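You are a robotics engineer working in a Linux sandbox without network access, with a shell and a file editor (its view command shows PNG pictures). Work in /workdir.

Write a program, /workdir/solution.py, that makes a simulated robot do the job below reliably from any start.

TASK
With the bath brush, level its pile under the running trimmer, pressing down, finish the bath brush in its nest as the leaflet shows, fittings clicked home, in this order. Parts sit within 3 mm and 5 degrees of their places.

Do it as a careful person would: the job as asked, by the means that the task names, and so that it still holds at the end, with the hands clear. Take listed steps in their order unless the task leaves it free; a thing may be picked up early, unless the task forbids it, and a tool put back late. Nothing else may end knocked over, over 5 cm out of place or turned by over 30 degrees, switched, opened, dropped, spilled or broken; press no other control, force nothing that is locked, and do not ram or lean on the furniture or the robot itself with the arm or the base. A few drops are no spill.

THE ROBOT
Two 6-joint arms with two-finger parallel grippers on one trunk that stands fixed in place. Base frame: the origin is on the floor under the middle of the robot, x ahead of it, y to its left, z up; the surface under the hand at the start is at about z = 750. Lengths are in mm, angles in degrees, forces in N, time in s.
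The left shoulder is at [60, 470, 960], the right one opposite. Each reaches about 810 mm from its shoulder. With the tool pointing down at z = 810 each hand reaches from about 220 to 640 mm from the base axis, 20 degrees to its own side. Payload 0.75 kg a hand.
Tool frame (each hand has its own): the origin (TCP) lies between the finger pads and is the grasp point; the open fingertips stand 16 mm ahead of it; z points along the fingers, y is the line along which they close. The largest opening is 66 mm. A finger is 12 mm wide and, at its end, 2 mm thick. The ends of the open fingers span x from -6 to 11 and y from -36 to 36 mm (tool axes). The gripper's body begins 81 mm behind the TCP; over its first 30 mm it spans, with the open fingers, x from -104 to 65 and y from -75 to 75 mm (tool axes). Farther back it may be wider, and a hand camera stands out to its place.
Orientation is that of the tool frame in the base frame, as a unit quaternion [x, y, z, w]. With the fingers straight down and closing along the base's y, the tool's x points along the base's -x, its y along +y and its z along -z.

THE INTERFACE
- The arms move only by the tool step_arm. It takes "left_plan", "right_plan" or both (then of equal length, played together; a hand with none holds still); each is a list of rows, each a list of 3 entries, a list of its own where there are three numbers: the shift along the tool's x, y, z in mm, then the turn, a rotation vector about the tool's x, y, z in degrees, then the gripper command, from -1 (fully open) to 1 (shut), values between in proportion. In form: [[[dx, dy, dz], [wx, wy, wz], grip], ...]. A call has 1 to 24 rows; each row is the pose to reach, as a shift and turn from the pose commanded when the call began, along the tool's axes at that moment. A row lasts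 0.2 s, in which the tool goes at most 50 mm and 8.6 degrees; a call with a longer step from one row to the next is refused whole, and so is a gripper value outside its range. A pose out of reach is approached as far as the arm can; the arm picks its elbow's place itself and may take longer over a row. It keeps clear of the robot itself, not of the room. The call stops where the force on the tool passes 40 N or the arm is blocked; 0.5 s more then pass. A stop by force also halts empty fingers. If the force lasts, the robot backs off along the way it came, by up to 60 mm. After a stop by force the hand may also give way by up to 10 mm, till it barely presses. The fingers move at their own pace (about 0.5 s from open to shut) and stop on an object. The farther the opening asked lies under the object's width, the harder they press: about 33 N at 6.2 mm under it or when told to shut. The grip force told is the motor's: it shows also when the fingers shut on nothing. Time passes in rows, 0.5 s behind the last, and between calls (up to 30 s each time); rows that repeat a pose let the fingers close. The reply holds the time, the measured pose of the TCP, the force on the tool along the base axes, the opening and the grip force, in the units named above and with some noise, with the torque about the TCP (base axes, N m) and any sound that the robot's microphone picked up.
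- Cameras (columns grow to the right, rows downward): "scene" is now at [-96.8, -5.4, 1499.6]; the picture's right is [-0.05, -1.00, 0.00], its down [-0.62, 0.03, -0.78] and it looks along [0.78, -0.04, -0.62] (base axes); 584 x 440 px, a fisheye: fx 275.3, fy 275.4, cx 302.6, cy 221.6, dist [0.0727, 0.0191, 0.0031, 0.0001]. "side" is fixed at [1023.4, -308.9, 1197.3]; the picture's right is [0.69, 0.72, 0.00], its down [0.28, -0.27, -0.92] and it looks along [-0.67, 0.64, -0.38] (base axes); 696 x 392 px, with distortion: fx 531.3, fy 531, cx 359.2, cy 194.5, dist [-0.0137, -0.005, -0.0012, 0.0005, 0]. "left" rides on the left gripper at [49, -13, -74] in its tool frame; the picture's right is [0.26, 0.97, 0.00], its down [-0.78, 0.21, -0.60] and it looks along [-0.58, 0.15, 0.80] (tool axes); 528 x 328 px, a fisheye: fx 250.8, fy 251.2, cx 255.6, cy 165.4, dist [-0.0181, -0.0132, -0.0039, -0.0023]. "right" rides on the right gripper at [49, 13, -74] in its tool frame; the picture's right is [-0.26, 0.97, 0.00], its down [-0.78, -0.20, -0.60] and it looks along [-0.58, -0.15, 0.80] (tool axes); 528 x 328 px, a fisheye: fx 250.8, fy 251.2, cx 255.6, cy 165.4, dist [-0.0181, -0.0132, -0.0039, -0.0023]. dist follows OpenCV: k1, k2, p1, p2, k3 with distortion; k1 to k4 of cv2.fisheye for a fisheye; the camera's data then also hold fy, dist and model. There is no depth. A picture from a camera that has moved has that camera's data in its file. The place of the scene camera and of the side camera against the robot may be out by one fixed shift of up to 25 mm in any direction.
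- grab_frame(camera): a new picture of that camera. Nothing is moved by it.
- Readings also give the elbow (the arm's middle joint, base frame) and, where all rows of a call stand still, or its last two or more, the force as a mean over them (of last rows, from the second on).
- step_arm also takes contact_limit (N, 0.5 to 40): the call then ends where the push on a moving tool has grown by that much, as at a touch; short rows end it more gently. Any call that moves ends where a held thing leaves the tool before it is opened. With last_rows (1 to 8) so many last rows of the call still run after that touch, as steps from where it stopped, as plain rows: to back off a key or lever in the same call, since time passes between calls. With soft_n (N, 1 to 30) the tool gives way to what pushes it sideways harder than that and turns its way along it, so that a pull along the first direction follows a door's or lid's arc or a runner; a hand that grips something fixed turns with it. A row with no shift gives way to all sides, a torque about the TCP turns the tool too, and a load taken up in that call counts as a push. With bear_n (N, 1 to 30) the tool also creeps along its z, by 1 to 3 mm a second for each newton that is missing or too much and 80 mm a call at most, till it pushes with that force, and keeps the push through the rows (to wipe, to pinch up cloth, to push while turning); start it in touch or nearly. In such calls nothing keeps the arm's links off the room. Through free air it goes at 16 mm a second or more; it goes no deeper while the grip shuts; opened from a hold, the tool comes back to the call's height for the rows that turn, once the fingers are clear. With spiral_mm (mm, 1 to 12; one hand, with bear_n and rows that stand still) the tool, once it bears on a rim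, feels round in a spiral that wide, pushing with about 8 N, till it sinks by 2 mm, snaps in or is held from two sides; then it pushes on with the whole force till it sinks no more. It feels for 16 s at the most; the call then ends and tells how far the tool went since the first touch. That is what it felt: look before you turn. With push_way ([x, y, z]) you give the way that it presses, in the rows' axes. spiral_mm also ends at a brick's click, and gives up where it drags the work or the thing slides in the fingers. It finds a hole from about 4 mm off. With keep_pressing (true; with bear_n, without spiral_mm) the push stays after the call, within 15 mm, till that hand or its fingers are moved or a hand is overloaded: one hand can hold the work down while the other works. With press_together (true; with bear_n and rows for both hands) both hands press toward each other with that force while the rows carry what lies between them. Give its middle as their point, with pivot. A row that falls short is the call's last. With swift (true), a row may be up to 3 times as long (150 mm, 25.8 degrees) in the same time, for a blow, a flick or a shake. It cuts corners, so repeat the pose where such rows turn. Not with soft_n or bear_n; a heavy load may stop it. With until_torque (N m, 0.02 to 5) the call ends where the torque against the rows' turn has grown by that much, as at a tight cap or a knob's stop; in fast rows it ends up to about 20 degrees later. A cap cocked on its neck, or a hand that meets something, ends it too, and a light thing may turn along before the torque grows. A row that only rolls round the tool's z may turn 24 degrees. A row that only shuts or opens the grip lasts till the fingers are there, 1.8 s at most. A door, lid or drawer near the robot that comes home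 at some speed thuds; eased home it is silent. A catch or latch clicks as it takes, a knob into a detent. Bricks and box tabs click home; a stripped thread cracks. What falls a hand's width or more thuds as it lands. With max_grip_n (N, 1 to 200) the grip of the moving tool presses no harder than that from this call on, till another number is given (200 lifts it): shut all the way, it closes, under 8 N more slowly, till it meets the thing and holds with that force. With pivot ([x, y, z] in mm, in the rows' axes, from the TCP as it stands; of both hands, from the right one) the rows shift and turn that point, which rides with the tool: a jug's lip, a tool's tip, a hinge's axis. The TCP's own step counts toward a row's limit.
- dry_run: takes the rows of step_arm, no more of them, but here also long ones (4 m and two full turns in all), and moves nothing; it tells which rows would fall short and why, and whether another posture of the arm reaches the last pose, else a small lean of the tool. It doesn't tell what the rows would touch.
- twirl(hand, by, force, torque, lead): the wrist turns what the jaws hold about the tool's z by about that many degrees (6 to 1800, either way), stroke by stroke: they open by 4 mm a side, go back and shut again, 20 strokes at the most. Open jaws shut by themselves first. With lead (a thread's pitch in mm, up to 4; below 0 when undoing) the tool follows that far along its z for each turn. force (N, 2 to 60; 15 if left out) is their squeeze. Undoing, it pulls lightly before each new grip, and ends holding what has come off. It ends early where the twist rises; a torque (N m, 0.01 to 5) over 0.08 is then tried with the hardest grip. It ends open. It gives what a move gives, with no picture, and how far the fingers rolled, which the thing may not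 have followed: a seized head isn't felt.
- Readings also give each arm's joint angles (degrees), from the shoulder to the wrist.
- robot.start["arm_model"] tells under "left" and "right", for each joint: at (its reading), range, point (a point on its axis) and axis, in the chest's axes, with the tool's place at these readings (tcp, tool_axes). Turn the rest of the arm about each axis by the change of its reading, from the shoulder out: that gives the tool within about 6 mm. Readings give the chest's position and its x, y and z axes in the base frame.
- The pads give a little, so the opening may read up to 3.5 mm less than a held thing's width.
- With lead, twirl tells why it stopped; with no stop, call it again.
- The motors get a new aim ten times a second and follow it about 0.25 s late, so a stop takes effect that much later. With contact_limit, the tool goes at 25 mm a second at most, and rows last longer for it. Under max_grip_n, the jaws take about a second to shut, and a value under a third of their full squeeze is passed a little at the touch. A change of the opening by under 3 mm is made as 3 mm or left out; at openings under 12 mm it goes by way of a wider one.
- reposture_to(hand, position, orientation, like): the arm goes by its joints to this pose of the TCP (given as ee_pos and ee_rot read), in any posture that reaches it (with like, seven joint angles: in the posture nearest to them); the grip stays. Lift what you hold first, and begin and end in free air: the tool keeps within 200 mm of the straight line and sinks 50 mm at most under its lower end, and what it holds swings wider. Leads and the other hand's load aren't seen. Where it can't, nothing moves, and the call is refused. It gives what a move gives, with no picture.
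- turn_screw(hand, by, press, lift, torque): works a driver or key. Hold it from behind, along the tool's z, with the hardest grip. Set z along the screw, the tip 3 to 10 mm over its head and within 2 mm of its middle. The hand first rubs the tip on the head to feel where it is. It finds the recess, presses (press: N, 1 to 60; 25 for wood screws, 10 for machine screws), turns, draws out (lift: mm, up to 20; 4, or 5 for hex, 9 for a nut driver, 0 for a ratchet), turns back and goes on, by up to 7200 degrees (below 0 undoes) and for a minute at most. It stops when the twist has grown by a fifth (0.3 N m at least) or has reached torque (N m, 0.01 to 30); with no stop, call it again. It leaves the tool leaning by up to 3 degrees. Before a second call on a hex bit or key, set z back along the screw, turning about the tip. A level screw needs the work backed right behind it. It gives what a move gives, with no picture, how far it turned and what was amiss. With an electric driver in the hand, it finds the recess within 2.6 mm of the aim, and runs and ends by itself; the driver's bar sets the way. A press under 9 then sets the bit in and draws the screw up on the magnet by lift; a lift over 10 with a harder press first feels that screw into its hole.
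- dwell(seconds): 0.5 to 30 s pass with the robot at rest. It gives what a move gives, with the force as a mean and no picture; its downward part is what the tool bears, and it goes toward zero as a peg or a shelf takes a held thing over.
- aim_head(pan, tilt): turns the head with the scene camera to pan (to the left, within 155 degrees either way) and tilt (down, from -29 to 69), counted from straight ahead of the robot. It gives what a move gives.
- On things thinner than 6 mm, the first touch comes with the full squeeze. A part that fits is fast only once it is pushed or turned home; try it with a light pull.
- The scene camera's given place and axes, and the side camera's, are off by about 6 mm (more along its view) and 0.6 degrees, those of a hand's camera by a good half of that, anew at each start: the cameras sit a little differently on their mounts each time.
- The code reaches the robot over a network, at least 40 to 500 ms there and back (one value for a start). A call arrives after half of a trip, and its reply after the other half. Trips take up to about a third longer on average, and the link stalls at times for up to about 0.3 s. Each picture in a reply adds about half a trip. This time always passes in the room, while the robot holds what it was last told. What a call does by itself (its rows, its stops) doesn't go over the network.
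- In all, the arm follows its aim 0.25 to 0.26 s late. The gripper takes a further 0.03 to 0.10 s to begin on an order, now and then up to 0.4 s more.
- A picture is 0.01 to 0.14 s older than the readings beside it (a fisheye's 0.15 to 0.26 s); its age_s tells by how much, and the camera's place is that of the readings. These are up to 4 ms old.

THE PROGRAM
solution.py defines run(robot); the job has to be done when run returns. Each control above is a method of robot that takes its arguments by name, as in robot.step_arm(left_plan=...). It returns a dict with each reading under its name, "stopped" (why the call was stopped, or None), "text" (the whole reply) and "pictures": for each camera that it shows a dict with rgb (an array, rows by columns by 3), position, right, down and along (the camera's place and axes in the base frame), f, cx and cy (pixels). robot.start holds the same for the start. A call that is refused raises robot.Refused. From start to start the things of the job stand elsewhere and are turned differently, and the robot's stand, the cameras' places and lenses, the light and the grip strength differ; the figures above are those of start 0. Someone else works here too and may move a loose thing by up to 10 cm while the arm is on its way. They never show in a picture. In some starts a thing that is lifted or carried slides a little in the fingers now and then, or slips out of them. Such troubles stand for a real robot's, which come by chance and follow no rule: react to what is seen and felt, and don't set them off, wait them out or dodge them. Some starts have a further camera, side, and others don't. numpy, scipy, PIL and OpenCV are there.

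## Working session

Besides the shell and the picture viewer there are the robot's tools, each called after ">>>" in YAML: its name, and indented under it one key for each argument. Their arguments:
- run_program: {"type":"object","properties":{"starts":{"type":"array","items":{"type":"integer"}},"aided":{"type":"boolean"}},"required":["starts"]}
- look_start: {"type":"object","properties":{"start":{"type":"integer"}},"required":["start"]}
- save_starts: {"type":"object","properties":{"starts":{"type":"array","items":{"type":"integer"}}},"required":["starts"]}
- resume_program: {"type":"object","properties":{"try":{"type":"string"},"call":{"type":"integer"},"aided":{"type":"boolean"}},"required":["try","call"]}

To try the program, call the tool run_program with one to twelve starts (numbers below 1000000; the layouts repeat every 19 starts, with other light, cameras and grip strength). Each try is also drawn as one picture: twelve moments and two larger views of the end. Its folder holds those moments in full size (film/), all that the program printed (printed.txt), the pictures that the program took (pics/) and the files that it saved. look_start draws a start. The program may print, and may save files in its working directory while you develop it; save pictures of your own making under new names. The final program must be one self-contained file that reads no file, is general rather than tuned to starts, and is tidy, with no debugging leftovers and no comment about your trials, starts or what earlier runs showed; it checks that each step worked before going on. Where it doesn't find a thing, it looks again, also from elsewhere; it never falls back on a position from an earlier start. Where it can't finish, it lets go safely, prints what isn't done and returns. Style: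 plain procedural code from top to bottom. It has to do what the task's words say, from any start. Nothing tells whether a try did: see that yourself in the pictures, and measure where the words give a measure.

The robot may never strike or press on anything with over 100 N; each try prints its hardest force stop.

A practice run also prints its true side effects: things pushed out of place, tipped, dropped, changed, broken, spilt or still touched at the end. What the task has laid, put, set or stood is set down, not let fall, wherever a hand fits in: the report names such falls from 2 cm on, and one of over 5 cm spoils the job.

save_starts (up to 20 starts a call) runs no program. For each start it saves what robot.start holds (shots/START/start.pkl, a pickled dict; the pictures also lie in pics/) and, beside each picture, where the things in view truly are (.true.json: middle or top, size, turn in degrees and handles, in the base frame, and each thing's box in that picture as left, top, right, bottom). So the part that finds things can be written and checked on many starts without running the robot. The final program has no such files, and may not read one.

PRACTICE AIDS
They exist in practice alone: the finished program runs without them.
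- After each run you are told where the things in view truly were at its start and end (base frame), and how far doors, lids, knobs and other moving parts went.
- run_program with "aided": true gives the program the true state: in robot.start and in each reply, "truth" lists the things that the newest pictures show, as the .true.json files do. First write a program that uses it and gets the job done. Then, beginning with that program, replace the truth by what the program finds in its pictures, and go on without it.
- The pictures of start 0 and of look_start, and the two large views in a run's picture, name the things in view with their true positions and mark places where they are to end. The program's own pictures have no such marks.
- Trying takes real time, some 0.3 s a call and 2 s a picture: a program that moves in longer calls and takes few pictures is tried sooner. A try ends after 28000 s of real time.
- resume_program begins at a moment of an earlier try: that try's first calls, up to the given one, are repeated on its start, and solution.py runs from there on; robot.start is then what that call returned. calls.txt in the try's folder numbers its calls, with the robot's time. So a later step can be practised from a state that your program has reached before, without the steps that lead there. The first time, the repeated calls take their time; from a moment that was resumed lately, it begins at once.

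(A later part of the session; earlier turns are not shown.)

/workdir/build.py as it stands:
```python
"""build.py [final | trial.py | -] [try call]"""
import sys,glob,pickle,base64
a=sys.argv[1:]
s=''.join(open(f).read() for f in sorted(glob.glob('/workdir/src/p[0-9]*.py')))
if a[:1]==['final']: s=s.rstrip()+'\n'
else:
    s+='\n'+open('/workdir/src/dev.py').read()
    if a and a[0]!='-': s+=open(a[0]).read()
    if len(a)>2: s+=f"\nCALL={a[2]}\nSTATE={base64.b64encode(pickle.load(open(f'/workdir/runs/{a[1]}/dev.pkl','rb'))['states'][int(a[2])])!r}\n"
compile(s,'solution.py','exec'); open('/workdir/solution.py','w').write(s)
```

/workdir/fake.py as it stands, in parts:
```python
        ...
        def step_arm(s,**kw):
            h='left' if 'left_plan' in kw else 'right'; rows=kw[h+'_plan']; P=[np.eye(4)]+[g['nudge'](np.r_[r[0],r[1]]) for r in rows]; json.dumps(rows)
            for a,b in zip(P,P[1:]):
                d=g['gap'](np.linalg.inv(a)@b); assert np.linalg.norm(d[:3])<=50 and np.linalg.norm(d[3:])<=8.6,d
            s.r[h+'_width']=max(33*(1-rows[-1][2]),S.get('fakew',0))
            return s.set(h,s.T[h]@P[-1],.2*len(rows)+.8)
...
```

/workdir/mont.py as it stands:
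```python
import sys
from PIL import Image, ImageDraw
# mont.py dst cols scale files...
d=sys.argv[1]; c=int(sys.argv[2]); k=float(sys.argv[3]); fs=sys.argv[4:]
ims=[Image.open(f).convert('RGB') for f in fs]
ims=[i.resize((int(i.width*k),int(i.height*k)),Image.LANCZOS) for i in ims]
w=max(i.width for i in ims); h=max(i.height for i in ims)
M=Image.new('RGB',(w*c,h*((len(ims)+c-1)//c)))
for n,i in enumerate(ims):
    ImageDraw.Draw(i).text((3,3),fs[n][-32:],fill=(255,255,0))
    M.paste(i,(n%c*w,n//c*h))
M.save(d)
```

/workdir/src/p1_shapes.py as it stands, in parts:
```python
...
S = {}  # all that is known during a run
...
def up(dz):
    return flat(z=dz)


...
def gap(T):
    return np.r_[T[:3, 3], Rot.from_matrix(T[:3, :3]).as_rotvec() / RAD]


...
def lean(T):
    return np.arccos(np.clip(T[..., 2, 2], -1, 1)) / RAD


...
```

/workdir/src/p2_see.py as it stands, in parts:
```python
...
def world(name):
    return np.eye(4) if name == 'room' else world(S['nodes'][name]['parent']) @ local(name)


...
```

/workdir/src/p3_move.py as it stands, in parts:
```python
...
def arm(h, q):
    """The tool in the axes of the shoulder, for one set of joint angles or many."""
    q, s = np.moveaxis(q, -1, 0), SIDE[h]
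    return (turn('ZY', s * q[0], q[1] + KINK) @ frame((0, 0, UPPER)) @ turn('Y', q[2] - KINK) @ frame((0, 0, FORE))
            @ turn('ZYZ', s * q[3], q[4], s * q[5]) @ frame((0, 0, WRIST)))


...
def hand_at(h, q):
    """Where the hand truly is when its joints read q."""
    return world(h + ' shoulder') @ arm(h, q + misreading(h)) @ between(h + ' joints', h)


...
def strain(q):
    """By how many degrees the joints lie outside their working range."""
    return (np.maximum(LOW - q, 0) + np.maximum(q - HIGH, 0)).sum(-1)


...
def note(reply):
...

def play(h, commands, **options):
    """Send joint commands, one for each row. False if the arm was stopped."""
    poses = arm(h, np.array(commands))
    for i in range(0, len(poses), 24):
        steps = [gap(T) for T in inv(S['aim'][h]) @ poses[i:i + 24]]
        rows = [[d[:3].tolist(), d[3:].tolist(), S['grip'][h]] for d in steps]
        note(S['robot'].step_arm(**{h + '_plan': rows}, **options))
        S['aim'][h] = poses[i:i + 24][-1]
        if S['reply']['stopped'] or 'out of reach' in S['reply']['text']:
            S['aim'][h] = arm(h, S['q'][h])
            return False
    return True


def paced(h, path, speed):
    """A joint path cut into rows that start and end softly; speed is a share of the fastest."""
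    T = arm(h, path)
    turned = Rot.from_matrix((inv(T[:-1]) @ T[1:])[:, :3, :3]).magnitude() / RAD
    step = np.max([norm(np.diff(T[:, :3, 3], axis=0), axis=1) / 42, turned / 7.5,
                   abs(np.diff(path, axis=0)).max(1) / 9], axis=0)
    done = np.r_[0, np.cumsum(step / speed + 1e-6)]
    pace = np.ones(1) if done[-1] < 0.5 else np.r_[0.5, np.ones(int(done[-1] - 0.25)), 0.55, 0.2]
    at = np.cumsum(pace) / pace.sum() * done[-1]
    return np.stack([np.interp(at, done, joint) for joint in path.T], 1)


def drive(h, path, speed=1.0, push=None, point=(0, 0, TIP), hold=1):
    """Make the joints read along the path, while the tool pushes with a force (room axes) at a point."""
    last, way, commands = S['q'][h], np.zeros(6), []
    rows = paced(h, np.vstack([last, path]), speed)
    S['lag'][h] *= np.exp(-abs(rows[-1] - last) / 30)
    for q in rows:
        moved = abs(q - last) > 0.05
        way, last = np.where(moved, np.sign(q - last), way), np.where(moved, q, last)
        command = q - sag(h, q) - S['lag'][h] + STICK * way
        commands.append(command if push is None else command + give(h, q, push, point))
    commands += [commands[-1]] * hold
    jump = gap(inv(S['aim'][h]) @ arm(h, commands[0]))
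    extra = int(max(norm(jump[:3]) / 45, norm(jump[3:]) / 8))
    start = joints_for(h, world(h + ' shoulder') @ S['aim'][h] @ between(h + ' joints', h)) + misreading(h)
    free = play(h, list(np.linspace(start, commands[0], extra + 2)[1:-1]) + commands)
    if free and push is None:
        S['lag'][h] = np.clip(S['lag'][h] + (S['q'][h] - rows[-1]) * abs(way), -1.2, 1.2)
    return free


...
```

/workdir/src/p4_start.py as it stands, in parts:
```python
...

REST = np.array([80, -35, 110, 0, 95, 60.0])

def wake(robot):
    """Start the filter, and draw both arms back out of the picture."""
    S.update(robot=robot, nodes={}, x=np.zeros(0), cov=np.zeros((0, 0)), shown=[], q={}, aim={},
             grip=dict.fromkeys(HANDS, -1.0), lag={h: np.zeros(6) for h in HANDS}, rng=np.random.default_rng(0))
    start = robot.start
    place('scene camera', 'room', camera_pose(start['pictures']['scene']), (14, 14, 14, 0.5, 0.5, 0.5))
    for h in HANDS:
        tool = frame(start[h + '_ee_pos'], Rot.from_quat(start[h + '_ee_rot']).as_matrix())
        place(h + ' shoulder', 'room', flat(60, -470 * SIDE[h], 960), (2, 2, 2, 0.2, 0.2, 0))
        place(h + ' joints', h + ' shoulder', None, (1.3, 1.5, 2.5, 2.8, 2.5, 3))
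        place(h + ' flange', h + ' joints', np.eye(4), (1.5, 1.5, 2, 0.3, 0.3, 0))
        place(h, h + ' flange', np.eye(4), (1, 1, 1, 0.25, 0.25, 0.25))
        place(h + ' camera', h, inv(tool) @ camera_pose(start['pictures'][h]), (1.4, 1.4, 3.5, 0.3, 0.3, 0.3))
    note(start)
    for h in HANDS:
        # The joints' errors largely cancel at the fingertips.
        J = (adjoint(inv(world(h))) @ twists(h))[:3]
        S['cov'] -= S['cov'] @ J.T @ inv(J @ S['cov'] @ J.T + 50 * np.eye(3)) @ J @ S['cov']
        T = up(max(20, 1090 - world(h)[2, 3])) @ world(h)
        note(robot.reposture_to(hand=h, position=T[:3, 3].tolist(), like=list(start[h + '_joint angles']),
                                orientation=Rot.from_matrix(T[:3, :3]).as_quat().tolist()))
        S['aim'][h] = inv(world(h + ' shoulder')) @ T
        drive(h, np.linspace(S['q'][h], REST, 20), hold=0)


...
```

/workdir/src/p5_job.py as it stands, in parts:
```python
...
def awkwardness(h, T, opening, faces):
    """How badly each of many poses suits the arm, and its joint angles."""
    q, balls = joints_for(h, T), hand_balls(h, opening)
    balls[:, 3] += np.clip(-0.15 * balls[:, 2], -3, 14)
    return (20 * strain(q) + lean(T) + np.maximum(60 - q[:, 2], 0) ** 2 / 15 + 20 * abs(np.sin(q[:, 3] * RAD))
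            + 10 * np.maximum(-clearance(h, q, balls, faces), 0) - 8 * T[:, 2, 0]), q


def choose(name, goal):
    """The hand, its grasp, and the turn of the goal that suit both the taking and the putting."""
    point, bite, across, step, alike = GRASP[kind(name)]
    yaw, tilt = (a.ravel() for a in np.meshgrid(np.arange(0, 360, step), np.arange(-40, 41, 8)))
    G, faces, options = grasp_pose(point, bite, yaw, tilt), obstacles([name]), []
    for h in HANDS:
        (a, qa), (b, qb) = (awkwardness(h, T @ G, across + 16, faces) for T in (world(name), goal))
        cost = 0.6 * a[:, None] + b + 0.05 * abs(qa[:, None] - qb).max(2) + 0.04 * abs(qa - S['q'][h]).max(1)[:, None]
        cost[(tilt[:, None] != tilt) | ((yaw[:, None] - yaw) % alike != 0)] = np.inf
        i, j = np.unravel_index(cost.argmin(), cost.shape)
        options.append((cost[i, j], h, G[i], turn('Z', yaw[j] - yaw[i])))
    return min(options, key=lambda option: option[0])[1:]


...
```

```bash
cd /workdir/src && python - <<'E'
s=open('p3_move.py').read()
a=s.index("def play("); b=s.index("def paced(")
s=s[:a]+'''def play(h, commands, **options):
    """Send joint commands, one for each row. False if the arm was stopped."""
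    aims = [S['aim'][h]]
    for q in commands:
        step = gap(inv(arm(h, aims[-1])) @ arm(h, q))
        aims += list(np.linspace(aims[-1], q, 2 + int(max(norm(step[:3]) / 48, norm(step[3:]) / 8.3)))[1:])
    for i in range(0, len(aims) - 1, 24):
        poses = arm(h, np.array(aims[i:i + 25]))
        rows = [[d[:3].tolist(), d[3:].tolist(), S['grip'][h]] for d in map(gap, inv(poses[0]) @ poses[1:])]
        note(S['robot'].step_arm(**{h + '_plan': rows}, **options))
        if S['reply']['stopped'] or 'out of reach' in S['reply']['text']:
            S['aim'][h] = S['q'][h]
            return False
    S['aim'][h] = aims[-1]
    return True


'''+s[b:]
a=s.index("    commands += [commands[-1]] * hold"); b=s.index("    if free and push")
s=s[:a]+"    free = play(h, commands + [commands[-1]] * hold)\n"+s[b:]
open('p3_move.py','w').write(s)
s=open('p4_start.py').read()
s=s.replace('''        T = up(max(20, 1090 - world(h)[2, 3])) @ world(h)
''','''        S['aim'][h] = S['q'][h] - (0, 10, 0, 0, 0, 0)
        T = hand_at(h, S['aim'][h])
''').replace('''        S['aim'][h] = inv(world(h + ' shoulder')) @ T
''','')
s=s.replace("REST = np.array([80, -35, 110, 0, 95, 60.0])","REST = np.array([75, -30, 108, 0, 95, 30.0])")
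open('p4_start.py','w').write(s)
s=open('p5_job.py').read()
s=s.replace("20 * strain(q) + lean(T) +","20 * strain(q) + 180 - lean(T) +").replace("0.05 * abs(qa[:, None]","0.08 * abs(qa[:, None]")
open('p5_job.py','w').write(s)
E
cd ..; python build.py x1.py && OMP_NUM_THREADS=1 python fake.py q 0 5 6 15 17 | grep -v "s\] \[" | cut -c1-200
```

```text
== layout 0
[4 8s] left [  75.7    0.    17.  -180.     0.     0. ]
[13 26s] brush [ 0.  0. -1.  0. -0. -0.]
[13 26s] left [  -2.3    0.    16.5 -180.     0.     0. ]
[26 49s] grip [ 0. -0. -1.  0. -0. -0.]
[26 49s] left [ -2.   -1.1  33.3 173.9  46.6  -0. ]
[44 78s] rivet 1 [ -0.  -0. -19.  -0.   0.  -0.]
cpu 0.7 clock 78
== layout 5
[4 8s] left [  75.7    0.    17.  -180.     0.     0. ]
[13 27s] brush [-0.  0. -1. -0.  0.  0.]
[13 27s] right [  -2.3    0.    16.5 -180.     0.     0. ]
[27 54s] grip [-0.  0. -1.  0.  0. -0.]
[27 54s] right [  -2.3    0.    33.3 -180.     0.     0. ]
[45 83s] rivet 1 [  0.   0. -19.  -0.  -0.   0.]
cpu 0.6 clock 83
== layout 6
[4 8s] left [ 80.3   0.   17.    0.  180.    0. ]
[13 25s] brush [-0. -0. -1.  0. -0.  0.]
[13 25s] left [ -4.6   0.   15.5 178.2  -0.   25.1]
[27 52s] grip [-0.  0. -1. -0.  0.  0.]
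[27 52s] left [  -3.3   -0.9   32.9 -177.   -23.3  -12.4]
[45 81s] rivet 1 [ -0.   0. -19.  -0.   0.   0.]
cpu 0.6 clock 81
== layout 15
[4 8s] left [  75.7    0.    17.  -180.     0.     0. ]
[13 25s] brush [ 0.  0. -1.  0. -0.  0.]
[13 25s] left [  -2.3    0.    16.5 -180.     0.     0. ]
[26 46s] grip [-0.  0. -1. -0.  0. -0.]
[26 46s] left [  -2.     1.1   33.3 -173.9   46.6    0. ]
[44 75s] rivet 1 [  0.   0. -19.   0.   0.   0.]
cpu 0.5 clock 75
== layout 17
[4 8s] right [ 80.3   0.   17.    0.  180.    0. ]
[13 24s] brush [ 0.  0. -1.  0. -0.  0.]
[13 24s] right [ -5.6   0.   14.8 176.1  -0.   37.4]
[27 51s] grip [ 0. -0. -1.  0.  0. -0.]
[27 51s] right [  -2.3    0.    33.3 -180.     0.     0. ]
[45 80s] rivet 1 [  0.   0. -19.  -0.  -0.  -0.]
cpu 0.6 clock 80
```

>>> run_program:
  starts: [0,15]
  aided: true

```text
start 0: the program ran to its end; ended at 91 s after 74 calls; force stops 0; side effects: none; picture: runs/011_start0/film.png
truly, at the start (base frame, mm): bath brush middle [465.0, 252.0, 789.0], turned -89.0 degrees; work board middle [414.0, 163.0, 762.0], turned -89.0 degrees; wooden grip middle [362.0, 18.0, 771.0], turned -89.0 degrees; brass rivet middle [431.0, 69.0, 780.0], turned -89.0 degrees; brass rivet middle [432.0, 19.0, 780.0], turned -89.0 degrees; brass rivet middle [432.0, -31.0, 780.0], turned -89.0 degrees; red thumb pad middle [486.0, 70.0, 776.0], turned -89.0 degrees; steel eyelet middle [487.0, 20.0, 777.0], turned -89.0 degrees; white hanging loop middle [487.0, -31.0, 784.0], turned -89.0 degrees; rough brush middle [646.0, 331.0, 911.0], turned 60.0 degrees; fibre wad middle [583.0, 38.0, 754.0]; rough brush middle [644.0, 330.0, 865.0], turned 10.0 degrees; fibre wad middle [593.0, 87.0, 754.0]; matted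 fibre clump middle [631.0, 11.0, 757.0], turned -90.0 degrees; rough brush middle [642.0, 329.0, 819.0], turned -40.0 degrees; fibre wad middle [643.0, -36.0, 756.0]
truly, at the end (base frame, mm): bath brush middle [356.0, 250.0, 789.0], turned -89.0 degrees; work board middle [414.0, 163.0, 762.0], turned -89.0 degrees; wooden grip middle [357.0, 203.0, 789.0], turned -89.0 degrees; brass rivet middle [357.0, 230.0, 787.0], turned -100.0 degrees; brass rivet middle [431.0, 19.0, 780.0], turned -89.0 degrees; brass rivet middle [432.0, -31.0, 780.0], turned -89.0 degrees; red thumb pad middle [486.0, 69.0, 776.0], turned -89.0 degrees; steel eyelet middle [486.0, 19.0, 777.0], turned -89.0 degrees; white hanging loop middle [487.0, -31.0, 784.0], turned -89.0 degrees; rough brush middle [598.0, 205.0, 773.0], turned 0.0 degrees; fibre wad middle [593.0, 87.0, 754.0]; rough brush middle [642.0, 329.0, 819.0], turned -40.0 degrees; rough brush middle [639.0, 328.0, 773.0], turned -90.0 degrees; rough brush middle [644.0, 330.0, 865.0], turned 10.0 degrees; fibre wad middle [631.0, 128.0, 755.0]; fibre wad middle [583.0, 38.0, 754.0]

start 15: the program ran to its end; ended at 107 s after 81 calls; force stops 2, the hardest at 40 N; side effects: none; picture: runs/011_start15/film.png
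truly, at the start (base frame, mm): bath brush middle [262.0, 25.0, 789.0], turned 89.0 degrees; work board middle [315.0, 112.0, 762.0], turned 89.0 degrees; wooden grip middle [372.0, 257.0, 771.0], turned 89.0 degrees; brass rivet middle [301.0, 207.0, 780.0], turned 89.0 degrees; brass rivet middle [302.0, 257.0, 780.0], turned 89.0 degrees; brass rivet middle [302.0, 307.0, 780.0], turned 89.0 degrees; red thumb pad middle [246.0, 208.0, 776.0], turned 89.0 degrees; steel eyelet middle [247.0, 258.0, 777.0], turned 89.0 degrees; white hanging loop middle [247.0, 308.0, 784.0], turned 89.0 degrees; fibre wad middle [483.0, -12.0, 754.0]; fibre wad middle [493.0, 37.0, 754.0]; matted fibre clump middle [530.0, 17.0, 761.0], turned -90.0 degrees; matted fibre clump middle [531.0, -39.0, 757.0], turned -90.0 degrees; rough brush middle [498.0, 151.0, 773.0], turned -2.0 degrees; fibre wad middle [531.0, 78.0, 755.0]; matted fibre clump middle [551.0, 9.0, 763.0], turned -90.0 degrees
truly, at the end (base frame, mm): bath brush middle [369.0, 22.0, 789.0], turned 89.0 degrees; work board middle [315.0, 112.0, 762.0], turned 89.0 degrees; wooden grip middle [369.0, 70.0, 789.0], turned 89.0 degrees; brass rivet middle [298.0, 28.0, 771.0], turned 113.0 degrees; brass rivet middle [302.0, 257.0, 780.0], turned 89.0 degrees; brass rivet middle [303.0, 307.0, 780.0], turned 89.0 degrees; red thumb pad middle [246.0, 208.0, 776.0], turned 89.0 degrees; steel eyelet middle [247.0, 258.0, 777.0], turned 89.0 degrees; white hanging loop middle [247.0, 308.0, 784.0], turned 89.0 degrees; fibre wad middle [493.0, 37.0, 754.0]; fibre wad middle [483.0, -12.0, 754.0]; rough brush middle [498.0, 151.0, 773.0], turned -2.0 degrees; matted fibre clump middle [530.0, 17.0, 761.0],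 turned -90.0 degrees; fibre wad middle [531.0, 78.0, 755.0]; matted fibre clump middle [531.0, -39.0, 757.0], turned -90.0 degrees; matted fibre clump middle [551.0, 9.0, 763.0], turned -90.0 degrees
```

```bash
cd /workdir; ls runs; ls -la --time-style=full-iso runs/011*/printed.txt runs/012*/printed.txt; cut -c1-220 runs/011*/printed.txt
```

```text
002_start1
003_start0
004_start9
005_start9
006_start9
007_start9
008_start9
009_start9
010_start0
011_start0
011_start15
-rw-r--r-- 1 agent agent 12520 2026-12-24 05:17:17.597644222 +0000 runs/011_start0/printed.txt
-rw-r--r-- 1 agent agent 13870 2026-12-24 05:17:08.517233129 +0000 runs/011_start15/printed.txt
[2 3s] drive l [ 118.3  257.5 1099.2] miss [ 1.1  0.9 -1.7] dq [-40  10  23   6   6 -39] F [ 2.1 -3.6  3.2] w 66.1 q [ 75 -30 108   0  95  30]
[4 7s] drive r [ 116.5 -255.7 1098.5] miss [-0.7  0.8 -2.4] dq [ 60  21  30 -38 -24  53] F [2.5 3.8 3.1] w 66.1 q [ 76 -30 108   0  95  31]
[6 8s] seek board 0.75 [404.2 181.  766.    0.    0.  -89.4]
[6 8s] seek trimmer 0.75 [917.2 222.3 992.8   0.2  -0.    2.2]
[6 8s] seek leaflet 0.54 [316.9 671.4 750.    0.    0.   -0.3]
[6 8s] left [  75.7    0.    17.  -180.     0.     0. ]
[7 14s] drive l [453.1 267.9 816.5] miss [1.2 0.9 1.5] dq [-14 -12 -13  -7  12 -50] F [-7.8  2.8  0.2] w 56.0 q [ 27  28  96   0  56 118]
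[8 14s] look l l-0.78 l+0.99 bd0.95 lt0.36 bh0.87 
[9 16s] drive l [460.8 256.2 772.8] miss [-1.5 -1.5 -0.2] dq [ 32 -14  33 -18 -33  49] F [-8.1  3.4  1.9] w 56.0 q [ 27  34  93   3  52 120]
[10 16s] look l l-0.92 l+0.98 bd0.99 lt0.20 bh0.89 
[11 18s] drive l [462.3 258.3 770.1] miss [-0.4  0.1  0.1] dq [-5 -1  0 19 13 22] F [-7.5  3.7  0.9] w 56.0 q [ 27  35  93   3  52 120]
[12 19s] jaws (0,) {} 33.7 32.8 moved [-0.3  0.3  0.1]
[13 19s] look l l-0.57 l+1.00 bd0.99 bh0.87 held [ 75.2  -0.7 -17.    0.   -1.2 179.4]
[14 22s] drive l [354.2 258.6 782.1] miss [-1.5  0.9 -3.9] dq [ 15  64  -3 -32   1  19] F [ 6.5 -3.9 -4.5] w 33.7 q [ 35  21 117   2  43 129]
[15 22s] look l l-0.62 l+1.00 bd0.83 bh0.85 held [ 75.1  -0.6 -17.1   0.2  -1.7 179.4]
[16 23s] drive l [354.9 258.5 780. ] miss [-1.4 -0.4  0.1] dq [ 11  -2   1  18  23 -10] F [ 3.8 -1.9  0.2] w 33.7 q [ 35  21 117   2  42 129]
[17 24s] drive l [356.4 257.3 780.1] miss [ 0.2 -1.7  0.2] dq [  8  -5   4  29 -34 -13] F [ 2.8 -3.5 -3.8] w 33.7 q [ 35  21 117   2  41 129]
[18 25s] drive l [355.3 260.7 780.2] miss [-0.9  1.8  0.3] dq [ -5  -6   4 -25  45  16] F [-1.6  0.4 -1.6] w 33.7 q [ 35  21 117   2  42 129]
[19 26s] drive l [356.7 258.5 780.1] miss [ 0.5 -0.4  0.2] dq [ -3  -6   5  10 -23  -1] F [ 0.8 -0.6 -1.7] w 33.7 q [ 35  21 117   2  41 129]
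[19 26s] [ 0.4  0.4 10.   0.2 -0.2  0.1]
[20 28s] drive l [356.8 259.1 772.1] miss [0.6 0.1 3.1] dq [ -2 -60  19 -14   2 -12] F [0.8 0.3 2.7] w 33.7 q [ 35  22 117   2  40 129]
[21 29s] jaws (48,) {} 47.5 0.1 moved [-0.7  0.2 -0.7]
[22 30s] drive l [357.1 259.5 794.5] miss [ 1.   0.2 -1.9] dq [ -7  42 -20 -12  -9   8] F [-0.8 -0.2 -4.5] w 47.5 q [ 35  19 117   2  44 129]
[23 30s] look l l-0.84 l+0.99 bd0.87 lt0.53 bh0.89 
[23 30s] brush [-0.5  0.3  1.5  0.3 -0.1  0.1]
[23 30s] left [  -2.3    0.    16.5 -180.     0.     0. ]
[24 34s] drive l [360.7  27.  815.9] miss [1.3 0.7 1.6] dq [-18   2 -36   8  48 -13] F [-7.  11.2  0.6] w 47.5 q [ 55  44  65   4  71 148]
[25 34s] look l l-0.78 l+0.94 bd0.91 bh0.94 gp0.69 r20.82 pd1.00 et0.88 
[26 36s] drive l [358.8  24.9 771.6] miss [-2.3  1.5 -0.8] dq [  10  -71  157    4 -120  -12] F [-1.4  0.2  1.9] w 47.5 q [ 55  48  67   3  65 147]
[27 36s] look l l-0.78 l+0.98 bd0.87 bh0.99 gp0.59 r20.73 
[28 38s] drive l [362.4  21.5 770.4] miss [ 1.2 -1.9  1. ] dq [  -2   64 -147    7  115   16] F [-6.7  9.5  0.7] w 47.5 q [ 55  50  64   3  67 148]
[29 39s] drive l [361.3  25.1 765.6] miss [ 0.1  1.7 -3.9] dq [ -5  41   1 -16  -2  -1] F [  7.3 -11.3  -2. ] w 47.7 q [ 55  49  66   3  66 147]
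[30 40s] drive l [359.1  22.1 769.5] miss [-2.1 -1.4 -0. ] dq [ 22 -11  22  13 -23  23] F [  8.6 -11.   -3.8] w 47.5 q [ 55  49  66   4  66 148]
[31 41s] drive l [362.6  24.2 769.2] miss [ 1.4  0.7 -0.3] dq [-16 -10  25  -2 -37  -2] F [-0.1 -1.3 -1.1] w 47.5 q [ 55  49  66   3  65 147]
[32 42s] jaws (0,) {} 23.2 32.8 moved [-0.3  0.4  0.1]
[33 42s] look l l-0.59 l+1.00 bd0.87 bh1.00 gp0.68 r20.80 pd0.89 held [ -3.6   0.1 -16.3  -1.2  -0.2 179.6]
[34 46s] drive l [357.2 213.7 801. ] miss [-1.6  2.6 -2.8] dq [ -8  11  51 -13 -28   2] F [ 6.1 -7.  -2.9] w 23.2 q [ 39  22 109   4  49 132]
[35 46s] look l l-0.49 l+1.00 bd0.91 lt0.56 bh0.84 gp0.61 held [ -3.4   0.1 -16.4  -0.8  -0.  179.7]
[36 48s] drive l [359.9 209.1 796.1] miss [ 1.1 -1.8  3.1] dq [ -1 -26 -33  26  32  -5] F [-4.7  3.6  1.9] w 23.2 q [ 39  23 108   4  49 132]
[37 48s] look l l-0.58 l+1.00 bd0.85 lt0.38 bh0.81 gp0.60 held [ -3.4   0.1 -16.5  -1.   -0.1 179.7]
[38 49s] drive l [358.4 210.7 792.2] miss [-0.4 -0.1  0.1] dq [ 10   9 -19 -13  34  26] F [ 0.9 -1.5  2.6] w 23.2 q [ 39  24 109   4  48 132]
[38 49s] [ 0.1 -0.4  4.1 -0.1  0.2  0.1]
[39 51s] drive l [358.2 211.1 789.3] miss [-0.6  0.2  2.2] dq [  6 -41  16  -7  17  -9] F [-1.5  0.1 10.3] w 23.2 q [ 39  24 109   4  47 132]
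[39 51s] [-0.3 -0.6  1.2  0.1 -0.  -0.2]
[40 52s] drive l [358.2 211.1 789.3] miss [-0. -0. -0.] dq [ 0  0  0  0 -1  0] F [-2.4  1.1  8.3] w 23.2 q [ 39  24 109   4  47 132] push [ 0  0 -4]
[40 52s] [-0.2 -0.6  1.2  0.1 -0.  -0.2]
[41 53s] drive l [358.3 211.  789.2] miss [ 0.1 -0.1 -0.1] dq [  5   3  -3 -12  -1  12] F [ 0.4  0.1 12. ] w 23.2 q [ 39  24 109   4  47 132] push [  0   0 -10]
[41 53s] [-0.1 -0.5  1.1  0.2  0.  -0.2]
[42 54s] drive l [358.5 211.1 788.8] miss [ 0.2  0.1 -0.4] dq [ -8   2   8  14 -19 -16] F [-0.3  1.5 15.6] w 23.2 q [ 39  24 109   4  47 132] push [  0   0 -16]
[42 54s] [-0.2 -0.3  0.7  0.2 -0.1 -0.2]
[43 55s] jaws (38,) {} 38.3 0.0 moved [-2.3  1.2 -5.3]
[44 56s] drive l [355.7 212.7 803.1] miss [-0.5  0.4 -5.3] dq [ -3  76   3   8 -42 -19] F [-2.3  0.5 -5.8] w 38.3 q [ 39  22 109   5  51 131]
[45 56s] look l l-0.47 l+1.00 bd0.92 lt0.55 bh0.90 gp0.59 
[45 56s] grip [-0.4 -0.   0.9  0.1 -0.4  0.1]
[45 56s] left [  -1.6    1.6   33.3 -166.3   68.9    0. ]
[46 60s] drive l [431.7  74.3 836.9] miss [-0.   0.6  5.5] dq [  2 -76  35 -15   8  30] F [-8.8  9.2  0.6] w 34.4 q [46 44 61  4 75 93]
[47 60s] look l l-0.72 l+0.82 bd0.83 bh0.71 gp0.94 r10.93 r21.00 pd0.80 et0.88 lp0.93 
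[48 62s] drive l [432.6  71.8 787.5] miss [-0.2 -0.9 -1.7] dq [  4  21  -6  10 -21 -46] F [ 0.4 -0.5  3. ] w 34.4 q [46 49 62  4 69 93]
[49 62s] look l l-0.65 l+0.89 bd0.82 bh0.88 gp0.89 r10.81 r20.82 et0.96 
[50 63s] drive l [432.2  73.4 784.3] miss [-0.9  0.4 -2. ] dq [  8   0  41 -11 -38  31] F [ 2.5 -1.4  1. ] w 34.4 q [46 49 63  3 69 93]
[51 64s] drive l [432.7  73.3 787. ] miss [-0.4  0.3  0.6] dq [  0   2 -18   5  38  -4] F [-6.6  5.2  0.4] w 34.4 q [45 49 62  4 70 93]
[52 66s] jaws (0,) {} 10.6 33.4 moved [0.3 0.1 0.1]
[53 66s] look l l-0.25 l+0.83 bd0.83 bh0.87 gp0.91 r10.41 r20.79 et0.96 held [  -2.5   -0.1  -34.1    0.8   -0.3 -135. ]
[54 70s] drive l [359.4 234.6 830.7] miss [-3.   0.6 -2.3] dq [ 25  14  33 -11   3  44] F [ 3.7 -3.6 -2.8] w 10.8 q [ 37  18 109   4  55  54]
[55 70s] look l l-0.92 l+0.63 bd0.87 lt0.78 bh0.92 gp0.75 r10.40 pd1.00 held [  -2.6   -0.4  -34.1    1.8   -1.2 -135. ]
[56 71s] drive l [365.2 234.4 822. ] miss [ 2.  -0.5  1.1] dq [-14 -16  -2   8 -36 -31] F [-6.7  4.3  0.7] w 10.8 q [ 36  19 109   5  54  52]
[57 71s] look l l-0.92 l+0.64 bd0.85 lt0.89 bh0.85 gp0.76 r10.47 pd0.88 held [  -2.5   -0.4  -34.1    1.9   -1.2 -135. ]
[58 73s] drive l [363.  235.9 818.7] miss [-0.2  0.9 -0.6] dq [ -6  16 -12  -8  32  24] F [-4.3  3.1  2.6] w 10.8 q [ 36  20 109   5  54  53]
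[59 74s] drive l [363.2 235.4 818.8] miss [-0.1  0.4 -0.5] dq [ -6  18 -18   2  28 -41] F [ 2.6 -1.4 -2.1] w 10.8 q [ 36  20 109   5  54  52]
[59 74s] [-0.5 -0.2  2.  -0.2  0.1 -0.3]
[60 75s] drive l [365.1 233.9 816.1] miss [ 1.8 -1.1  2.3] dq [ -3 -31  -7   1 -23  38] F [ 2.5 -1.7  5.6] w 10.8 q [ 36  20 109   5  53  53]
[60 75s] [ 1.3  2.  -0.7  0.5 -0.4  0.4]
[61 77s] drive l [365.8 233.7 815.8] miss [ 2.6 -1.3  7. ] dq [ -4 -99  -8  -7   7 -16] F [ 2.4 -0.4 15.7] w 10.8 q [ 36  20 109   5  52  52]
[61 77s] [ 1.6  2.9 -1.   0.8 -0.6 -0.2]
[62 79s] drive l [372.5 240.5 805.3] miss [9.2 5.5 2.5] dq [-123  -23  -29  -56  -38    6] F [ 4.6  3.7 12.9] w 11.0 q [ 35  21 109   5  51  52]
[62 79s] [ -5.2   9.8 -11.4   1.   -0.2   0.9]
[63 81s] drive l [370.1 240.7 797.5] miss [ 6.9  5.7 -0.3] dq [-120   15  -20  -19  -28    6] F [ 5.4  2.9 13.3] w 9.7 q [ 35  22 109   5  50  52]
[63 81s] [ -5.3   7.4 -19.3   0.3  -0.1   1.1]
[64 81s] look l l-0.83 l+0.61 bd0.47 lt0.84 bh0.78 gp0.64 r10.13 held [  -2.5   -0.3  -34.     1.4   -1.6 -135. ]
[65 82s] drive l [370.2 241.5 798.1] miss [ 0.2 -0.3 -0.3] dq [ -1  12 -14   7   9  -3] F [ 6.9  1.3 10.8] w 9.7 q [ 35  22 109   5  50  52] push [ 0  0 -4]
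[65 82s] [ -6.    7.9 -18.6   0.   -0.6   1.1]
[66 83s] drive l [370.2 241.5 798.1] miss [-0. -0. -0.] dq [ 0  0  0  1  0 -1] F [ 5.3  0.5 12.4] w 9.7 q [ 35  22 109   5  50  52] push [ 0  0 -8]
[66 83s] [ -6.    7.9 -18.7   0.   -0.6   1.1]
[67 84s] drive l [370.2 241.6 797.8] miss [-0.   0.1 -0.3] dq [-1  3  2  0 -5 -1] F [ 4.   2.1 16.5] w 9.7 q [ 35  22 109   5  50  52] push [  0   0 -12]
[67 84s] [ -6.1   7.9 -19.    0.   -0.6   1.1]
[68 85s] drive l [370.4 241.6 797.7] miss [ 0.2 -0.  -0.1] dq [ 2  0  2 -9 -9  8] F [ 6.1  0.9 20.7] w 9.7 q [ 35  22 109   5  50  52] push [  0   0 -16]
[68 85s] [ -6.1   8.2 -19.1   0.1  -0.6   1.1]
[69 86s] drive l [370.5 241.2 796.2] miss [ 0.  -0.3 -1.5] dq [ -1  26  -7  11 -12   2] F [ 7.4 -1.9 22.1] w 9.0 q [ 35  23 109   5  50  52] push [  0   0 -20]
[69 86s] [ -5.8   8.2 -20.6   0.   -0.6   1.2]
[70 86s] look l l-0.84 l+0.61 bd0.44 lt0.84 bh0.75 gp0.76 r10.21 held [  -2.4   -0.3  -33.9    1.3   -1.7 -135. ]
[71 88s] jaws (26,) {} 25.6 0.0 moved [-2.3  3.1 -1.1]
[72 89s] drive l [356.4 243.  810.7] miss [-11.5  -1.8  -9.6] dq [108 130  32  33  70 -12] F [-0.3  1.6 -5.4] w 25.9 q [ 35  21 109   5  55  52]
[73 89s] look l l-0.88 l+0.66 bd0.53 lt0.68 bh0.89 gp0.65 r10.05 
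[73 89s] rivet 1 [ -6.7   7.7 -20.2   0.1  -0.9   1.2]
                                                                                                                                                                                                                            
[2 3s] drive l [ 117.   256.3 1099.3] miss [-0.2 -0.3 -1.5] dq [ 14   8  23  -9 -17 -24] F [ 1.5  0.2 -3.6] w 66.0 q [ 75 -30 108   0  95  30]
[4 8s] drive r [ 118.5 -255.2 1099.8] miss [ 1.3  1.3 -1.1] dq [-13  43 -10 -12  -9 -26] F [2.5 4.4 3.9] w 66.0 q [ 75 -30 108   0  95  30]
[6 9s] seek board 0.6 [334.5 101.7 766.    0.    0.   89.8]
[6 9s] seek trimmer 0.77 [850.1 149.6 991.2  -0.   -0.2   2.3]
[6 9s] seek leaflet 0.55 [228.2 595.8 750.    0.    0.    0.1]
[6 9s] left [  75.7    0.    17.  -180.     0.     0. ]
[7 14s] drive l [278.4  12.1 814.9] miss [-0.  -1.6 -0.1] dq [ -3  29 -52  27  26  20] F [-4.7  8.3  1.4] w 56.0 q [ 64  39  76   0  65 -26]
[8 14s] look l l-0.20 l+0.85 bd0.86 bh0.93 
[9 17s] drive l [259.6  20.3 773.4] miss [-0.4  1.   0.4] dq [  1 -23  34  -6 -11  -6] F [0.2 0.1 3. ] w 56.0 q [ 67  41  83   0  55 -25]
[10 17s] look l l-0.14 l+0.85 bd0.77 bh0.84 
[11 19s] drive l [257.4  20.8 772.8] miss [-0.   1.6  2.7] dq [-13 -40  16  15  46 -37] F [-1.7  4.   8. ] w 56.0 q [ 67  41  83   0  54 -25]
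[12 20s] drive l [258.8  19.  772.4] miss [ 1.3 -0.2  2.4] dq [ -5 -29   3 -25   2  43] F [-4.8 13.9  9.8] w 55.6 q [ 67  41  83   0  54 -24]
[13 21s] drive l [258.9  18.7 772.4] miss [ 1.4 -0.5  2.4] dq [ -4 -25  -6 -25   5  43] F [-1.6  5.7 12.4] w 55.6 q [ 67  41  83   0  54 -24]
[14 22s] drive l [258.8  18.8 772.4] miss [ 1.4 -0.4  2.4] dq [-14 -31   7   3 -11   1] F [ 0.2 -1.5 13.5] w 55.6 q [ 67  41  83   0  54 -24]
[15 24s] jaws (0,) {} 33.6 33.5 moved [ 3.6 -0.4  0.5]
[16 24s] look l l-0.12 l+0.91 bd0.89 bh0.05 held [  75.2   -0.3  -19.8   -0.4    0.1 -179.5]
[17 27s] drive l [362.9  16.3 781.2] miss [-2.6 -1.7 -7.2] dq [ 15  95 -37  51 -19 -43] F [-8.3 10.1  1.1] w 33.6 q [ 56  50  63   1  65 -36]
[18 27s] look l l-0.13 l+0.86 bd0.66 bh0.24 held [  75.1   -0.5  -19.9    0.3    0.9 -178.9]
[19 29s] drive l [365.7  20.  781.9] miss [ 0.   1.9 -1.2] dq [-12 -18  60   2 -34  26] F [-5.3  7.1 -1. ] w 33.6 q [ 56  50  63   1  66 -36]
[20 30s] drive l [365.9  16.5 785.7] miss [ 0.3 -1.5  2.5] dq [ 10  15 -81 -11  74 -18] F [-6.5 10.6  0.6] w 33.6 q [ 56  50  62   0  67 -36]
[21 31s] drive l [364.6  17.8 780.7] miss [-1.1 -0.2 -2.4] dq [  2   8  34  24 -48 -17] F [ 6.4 -9.2 -1.7] w 33.6 q [ 56  50  63   1  66 -36]
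[22 32s] drive l [366.6  19.1 783.7] miss [0.9 1.1 0.5] dq [  3   8 -27 -47  44  13] F [-1.3  2.5 -2.7] w 33.6 q [ 56  50  62   0  67 -36]
[22 32s] [ 1.1 -0.8  9.9 -0.2 -0.5 -0.1]
[23 34s] drive l [366.1  18.3 776.6] miss [0.5 0.3 4.5] dq [-13 -69  44  20  -8  34] F [ 1.4 -0.8  5.9] w 33.6 q [ 56  51  63   1  65 -36]
[24 35s] jaws (48,) {} 47.6 0.1 moved [-0.1  0.4 -1.4]
[25 37s] drive l [365.4  18.8 792.4] miss [-0.7  0.1 -7.7] dq [  2  91 -19   8 -30 -17] F [ 0.  -0.2 -4.4] w 47.6 q [ 56  49  62   1  67 -36]
[26 37s] look l l-0.13 l+0.77 bd0.68 bh0.75 
[26 37s] brush [ 0.3  1.   3.  -0.6  0.8  0.1]
[26 37s] left [  -2.3    0.    16.5 -180.     0.     0. ]
[27 41s] drive l [362.2 252.7 813.5] miss [-1.6  1.7 -0.9] dq [-12 -16  51  11 -26 -42] F [ 4.1 -5.3 -3.3] w 47.6 q [ 36  18 115   0  46 -56]
[28 41s] look l l-0.01 l+0.86 bd0.67 bh0.90 gp0.71 r20.81 pd0.00 et0.94 
[29 43s] drive l [364.8 252.8 773.1] miss [-0.2 -0.   0.6] dq [  6  -6  -8  -9  26 -12] F [0.7 1.2 2.1] w 47.6 q [ 36  24 115   0  39 -55]
[30 43s] look l l-0.03 l+0.86 bd0.74 bh0.84 gp0.63 r20.61 
[31 45s] drive l [364.8 253.  772.8] miss [ 0.  -0.2  3.3] dq [ 14 -55   8 -33  28  36] F [-3.2  3.  12.6] w 47.2 q [ 36  24 115   0  39 -55]
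[32 46s] drive l [365.9 252.7 773. ] miss [ 1.1 -0.5  3.5] dq [ -9 -32 -42  12  85  13] F [-13.2   7.8  20.8] w 46.0 q [ 36  25 115   0  39 -55]
[33 47s] drive l [366.  252.6 772.8] miss [ 1.2 -0.6  3.2] dq [-14 -53   6  28   0  10] F [-4.3  3.  25.1] w 46.4 q [ 36  24 115   0  38 -55]
[34 48s] drive l [366.2 252.6 772.8] miss [ 1.4 -0.5  3.3] dq [-14 -42 -15  22  31  -1] F [-15.2  11.6  26.9] w 46.0 q [ 36  25 115   0  39 -55]
[35 48s]    TEXT stopped in row 2 (left hand): the force on the tool passed its limit at 40 N (the readings are from after the stop); the commanded pose is now the measured one
[35 49s] jaws (0,) {} 41.2 0.0 moved [ 2.5 -1.5  0.6]
[36 49s] look l l-0.03 l+0.85 bd0.70 bh0.81 gp0.03 r20.65 held [ -2.8  -0.1 -19.7   0.4   0.1 179.7]
[37 53s] drive l [364.8  64.9 808.8] miss [ 1.  -2.8  1.3] dq [ 38   0 -27 -78 -32  39] F [-4.5  7.6  0.9] w 23.2 q [ 54  39  79  -1  58 -37]
[38 53s] look l l-0.11 l+0.85 bd0.66 bh0.82 gp0.06 held [ -2.9  -0.1 -19.8   1.2   0.2 179.5]
[39 55s] drive l [363.2  69.7 796.4] miss [-0.3  1.7 -0.4] dq [  1  -4  16 -29  19  16] F [-0.2 -1.   1.8] w 23.2 q [ 54  39  81  -1  57 -37]
[40 55s] look l l-0.08 l+0.86 bd0.64 bh0.82 gp0.10 held [ -2.7  -0.4 -20.    0.8  -0.1 179.9]
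[41 57s] drive l [363.3  66.2 796.1] miss [-0.6 -2.1  0.1] dq [  4   3  -6  44 -27 -35] F [-2.6  4.3  2. ] w 23.2 q [ 54  40  80   0  57 -38]
[42 58s] drive l [361.7  69.9 794.1] miss [-2.1  1.6 -1.9] dq [  4   1  39  14   0 -20] F [ 2.  -3.3 -0.1] w 23.2 q [ 54  40  81   0  57 -38]
[43 59s] drive l [365.9  67.8 797.4] miss [ 2.1 -0.5  1.4] dq [  3   2 -34 -52  12  22] F [-0.6  1.9 -0.1] w 23.2 q [ 54  40  80  -1  57 -37]
[44 60s] drive l [361.9  68.4 794.7] miss [-1.9  0.  -1.3] dq [ 8  3 22 24 -8  3] F [ 2.9 -3.8  0.7] w 23.2 q [ 54  40  80   0  57 -38]
[44 60s] [ 0.   1.9  2.8  0.3 -0.   0.1]
[45 62s] drive l [365.5  67.  794.4] miss [ 1.7 -1.3  3.4] dq [ -8 -11 -54   4  45 -10] F [-5.8  6.4  3. ] w 23.2 q [ 54  40  80   0  57 -38]
[45 62s] [-1.3 -1.8  2.3 -0.1  0.2  0. ]
[46 63s] drive l [365.7  66.9 794.3] miss [ 0.2 -0.2 -0.1] dq [  5   1   1 -16 -11   4] F [ 1.5 -0.8  4. ] w 23.2 q [ 54  40  80   0  57 -38] push [ 0  0 -4]
[46 63s] [-1.5 -2.   2.2 -0.3  0.2 -0.1]
[47 64s] drive l [365.3  67.6 793.6] miss [-0.4  0.8 -0.7] dq [ -6  -7  30  13 -21 -11] F [-1.4  2.3  8.7] w 23.2 q [ 54  40  80   0  56 -38] push [  0   0 -10]
[47 64s] [-0.7 -1.6  1.5 -0.2  0.2 -0.1]
[48 66s] drive l [365.3  67.6 793.5] miss [-0.  -0.  -0.1] dq [ 0  0  2  1 -3  6] F [ 0.   0.2 15.2] w 23.2 q [ 54  40  80   0  56 -38] push [  0   0 -16]
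[48 66s] [-0.7 -1.5  1.4 -0.2  0.2 -0. ]
[49 67s] jaws (38,) {} 38.0 0.2 moved [-0.3  4.  -5.6]
[50 68s] drive l [364.1  73.5 806.1] miss [-0.9  1.9 -6.8] dq [ -2  66  21  -5 -27   1] F [ 0.7  0.3 -4. ] w 38.0 q [ 53  39  80   0  59 -38]
[51 68s] look l l-0.04 l+0.87 bd0.55 bh0.91 gp0.33 
[51 68s] grip [-0.   0.6  1.5 -0.6  0.1 -0.6]
[51 68s] left [  -2.     1.1   33.3 -173.9   46.6    0. ]
[52 71s] drive l [293.1 204.  833.8] miss [-1.1 -0.3  2.4] dq [  9 -43   5  16  30  59] F [ 4.5 -5.6 -2.5] w 34.0 q [ 49  13 118   0  47 -71]
[53 71s] look l l-0.06 l+0.54 bd0.69 bh1.00 gp0.62 r10.79 r21.00 pd0.28 et0.90 
[54 74s] drive l [295.6 206.4 790.9] miss [0.2 1.7 1.7] dq [-10 -37  18 -30  23 -37] F [-0.1  1.1  1.7] w 34.0 q [ 49  19 120   0  40 -72]
[55 74s] look l l-0.04 l+0.60 bd0.66 bh0.90 r10.78 r20.99 et0.96 
[56 75s] drive l [295.  204.3 786.7] miss [-0.2 -0.4  0.4] dq [ -4 -17  20  27 -31  -8] F [-0.1  0.9  2.3] w 34.0 q [ 49  19 120   0  39 -72]
[57 77s] jaws (0,) {} 10.0 32.6 moved [-0.6  0.2  0. ]
[58 77s] look l l-0.14 l+0.45 bd0.59 bh0.76 r10.14 r21.00 pd0.20 et0.92 held [  -2.8    0.1  -33.7   -0.4   -0.4 -150.2]
[59 80s] drive l [361.6  42.8 836.5] miss [-0.1 -1.2  3.9] dq [ 11 -32 -20  -7  25  55] F [-5.5  7.4 -0.1] w 10.0 q [  56   39   72   -1   65 -110]
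[60 80s] look l l-0.16 l+0.68 bd0.86 bh0.59 gp0.51 r10.12 pd0.80 held [  -2.5    0.2  -33.6    0.     0.3 -150.2]
[61 83s] drive l [360.8  44.9 820. ] miss [-1.   0.6 -0.7] dq [ -2 -23  58  18 -48 -30] F [-0.1 -0.2  3.6] w 10.0 q [  56   40   74   -1   63 -110]
[62 83s] look l l-0.17 l+0.70 bd0.85 bh0.52 gp0.53 r10.25 pd1.00 held [  -2.3    0.4  -33.5    1.     0.6 -150.2]
[63 85s] drive l [364.3  44.1 820. ] miss [ 2.3 -0.2  1. ] dq [-22  40 -96   5  82 -57] F [-5.1  9.   0.7] w 10.0 q [  56   41   72   -2   64 -110]
[64 86s] drive l [362.   45.6 816.3] miss [ 0.   1.4 -2.8] dq [  5  20  21 -37 -15  -9] F [ 6.8 -8.6 -2.1] w 10.0 q [  56   41   73   -2   63 -110]
[65 87s] drive l [360.3  44.5 816.9] miss [-1.6  0.3 -2.2] dq [ 10  12  22   8 -13  24] F [ 0.5 -0.1 -4.6] w 10.0 q [  56   41   73   -2   63 -109]
[66 88s] drive l [362.   44.5 818. ] miss [ 0.   0.3 -1.1] dq [  1   5  13  -9 -18  33] F [ 1.3 -1.5 -3.7] w 10.0 q [  56   41   73   -2   63 -109]
[66 88s] [ 0.3 -0.1  1.4 -0.1 -0.   0.3]
[67 90s] drive l [361.5  44.4 815.9] miss [-0.4  0.2  2.4] dq [ -5 -45  35  20 -15 -55] F [-2.6  4.1  1.9] w 10.0 q [  56   41   74   -2   62 -110]
[67 90s] [ 0.1  0.4 -0.6  0.   0.3 -0.4]
[68 91s] drive l [365.2  41.8 815.5] miss [ 3.3 -2.4  7. ] dq [  -5  -21 -105  -25   77   20] F [-4.5  8.   3.3] w 10.0 q [  56   42   73   -2   63 -109]
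[68 91s] [-2.5 -3.4 -1.1 -0.5  0.3  0.2]
[69 93s] drive l [365.7  40.4 813.8] miss [ 3.8 -3.8 11.2] dq [  -4 -110  -23  -19  -28   20] F [ 1.9 -0.7 16.2] w 10.0 q [  56   41   74   -2   61 -109]
[69 93s] [-4.1 -4.2 -2.9 -1.1  1.2  0.2]
[70 96s] drive l [366.4  38.9 813.3] miss [ 4.5 -5.3 15.8] dq [  -9 -168   -6    5  -54  -19] F [ 2.4 -2.4 21.2] w 10.0 q [  56   41   74   -2   60 -110]
[70 96s] [-5.9 -4.9 -3.3 -1.3  1.9 -0. ]
[71 96s] look l l-0.07 l+0.62 bd0.64 bh0.62 gp0.06 r10.07 held [  -2.3    0.4  -33.5    1.4    0.6 -150.2]
[72 97s] drive l [365.4  39.3 814.3] miss [-0.8  1.8  0.3] dq [ -5 -16  22   6  28  -2] F [0.3 0.6 9.9] w 10.0 q [  56   41   74   -2   60 -110] push [ 0  0 -4]
[72 97s] [-4.9 -3.9 -2.2 -0.9  2.   0.1]
[73 98s] drive l [365.2  39.6 814.2] miss [-0.2  0.3 -0.1] dq [-3 -2  6 10  2  4] F [ 0.5 -1.  11.8] w 10.0 q [  56   41   74   -2   60 -110] push [ 0  0 -8]
[73 98s] [-4.6 -3.7 -2.3 -0.8  2.   0.3]
[74 100s] drive l [364.6  40.2 814. ] miss [-0.7  0.6 -0.2] dq [-6 -5 13 24  6  5] F [ 2.9 -4.1 15. ] w 10.0 q [  56   41   74   -2   60 -109] push [  0   0 -12]
[74 100s] [-4.  -2.9 -2.5 -0.5  2.   0.5]
[75 101s] drive l [363.7  41.  813.5] miss [-0.9  0.8 -0.5] dq [-1  0  8 11 18  5] F [ 4.3 -5.1 19.2] w 10.0 q [  56   41   74   -1   61 -109] push [  0   0 -16]
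[75 101s] [-3.1 -2.  -3.  -0.3  1.8  0.6]
[76 102s] drive l [362.8  41.6 812.7] miss [-1.   0.6 -0.8] dq [-2  1 14 19  5 13] F [ 4.  -5.2 22.8] w 9.2 q [  56   41   74   -1   61 -109] push [  0   0 -20]
[76 102s] [-2.5 -0.9 -3.8 -0.   1.8  0.8]
[77 102s] look l l-0.16 l+0.67 bd0.80 bh0.77 gp0.10 r10.22 held [  -2.4    0.1  -33.6    2.2    1.  -150.2]
[78 102s]    TEXT stopped in row 2 (left hand): the force on the tool passed its limit at 40 N (the readings are from after the stop); the commanded pose is now the measured one
[78 104s] jaws (26,) {} 26.4 0.0 moved [ -6.    6.8 -11.2]
[79 105s] drive l [352.5  50.2 819.9] miss [-5.   3.  -6.8] dq [  3  23  98  62 -26 -11] F [ 0.5 -1.1 -3.7] w 26.4 q [  56   40   75    0   64 -110]
[80 105s] look l l-0.02 l+0.72 bd0.74 bh0.56 gp0.27 r10.02 pd1.00 
[80 105s] rivet 1 [-3.4 -1.7 -3.7  0.3  2.7  0.9]
                                                                                                                                                                                                                            ls: cannot access 'runs/012*/printed.txt': No such file or directory
```

```bash
cd /workdir; python mont.py v/a.png 2 0.9 runs/011_start0/fit{049,053,057,064}.jpg runs/011_start15/fit{010,062}.jpg
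```

```text
(no output)
```

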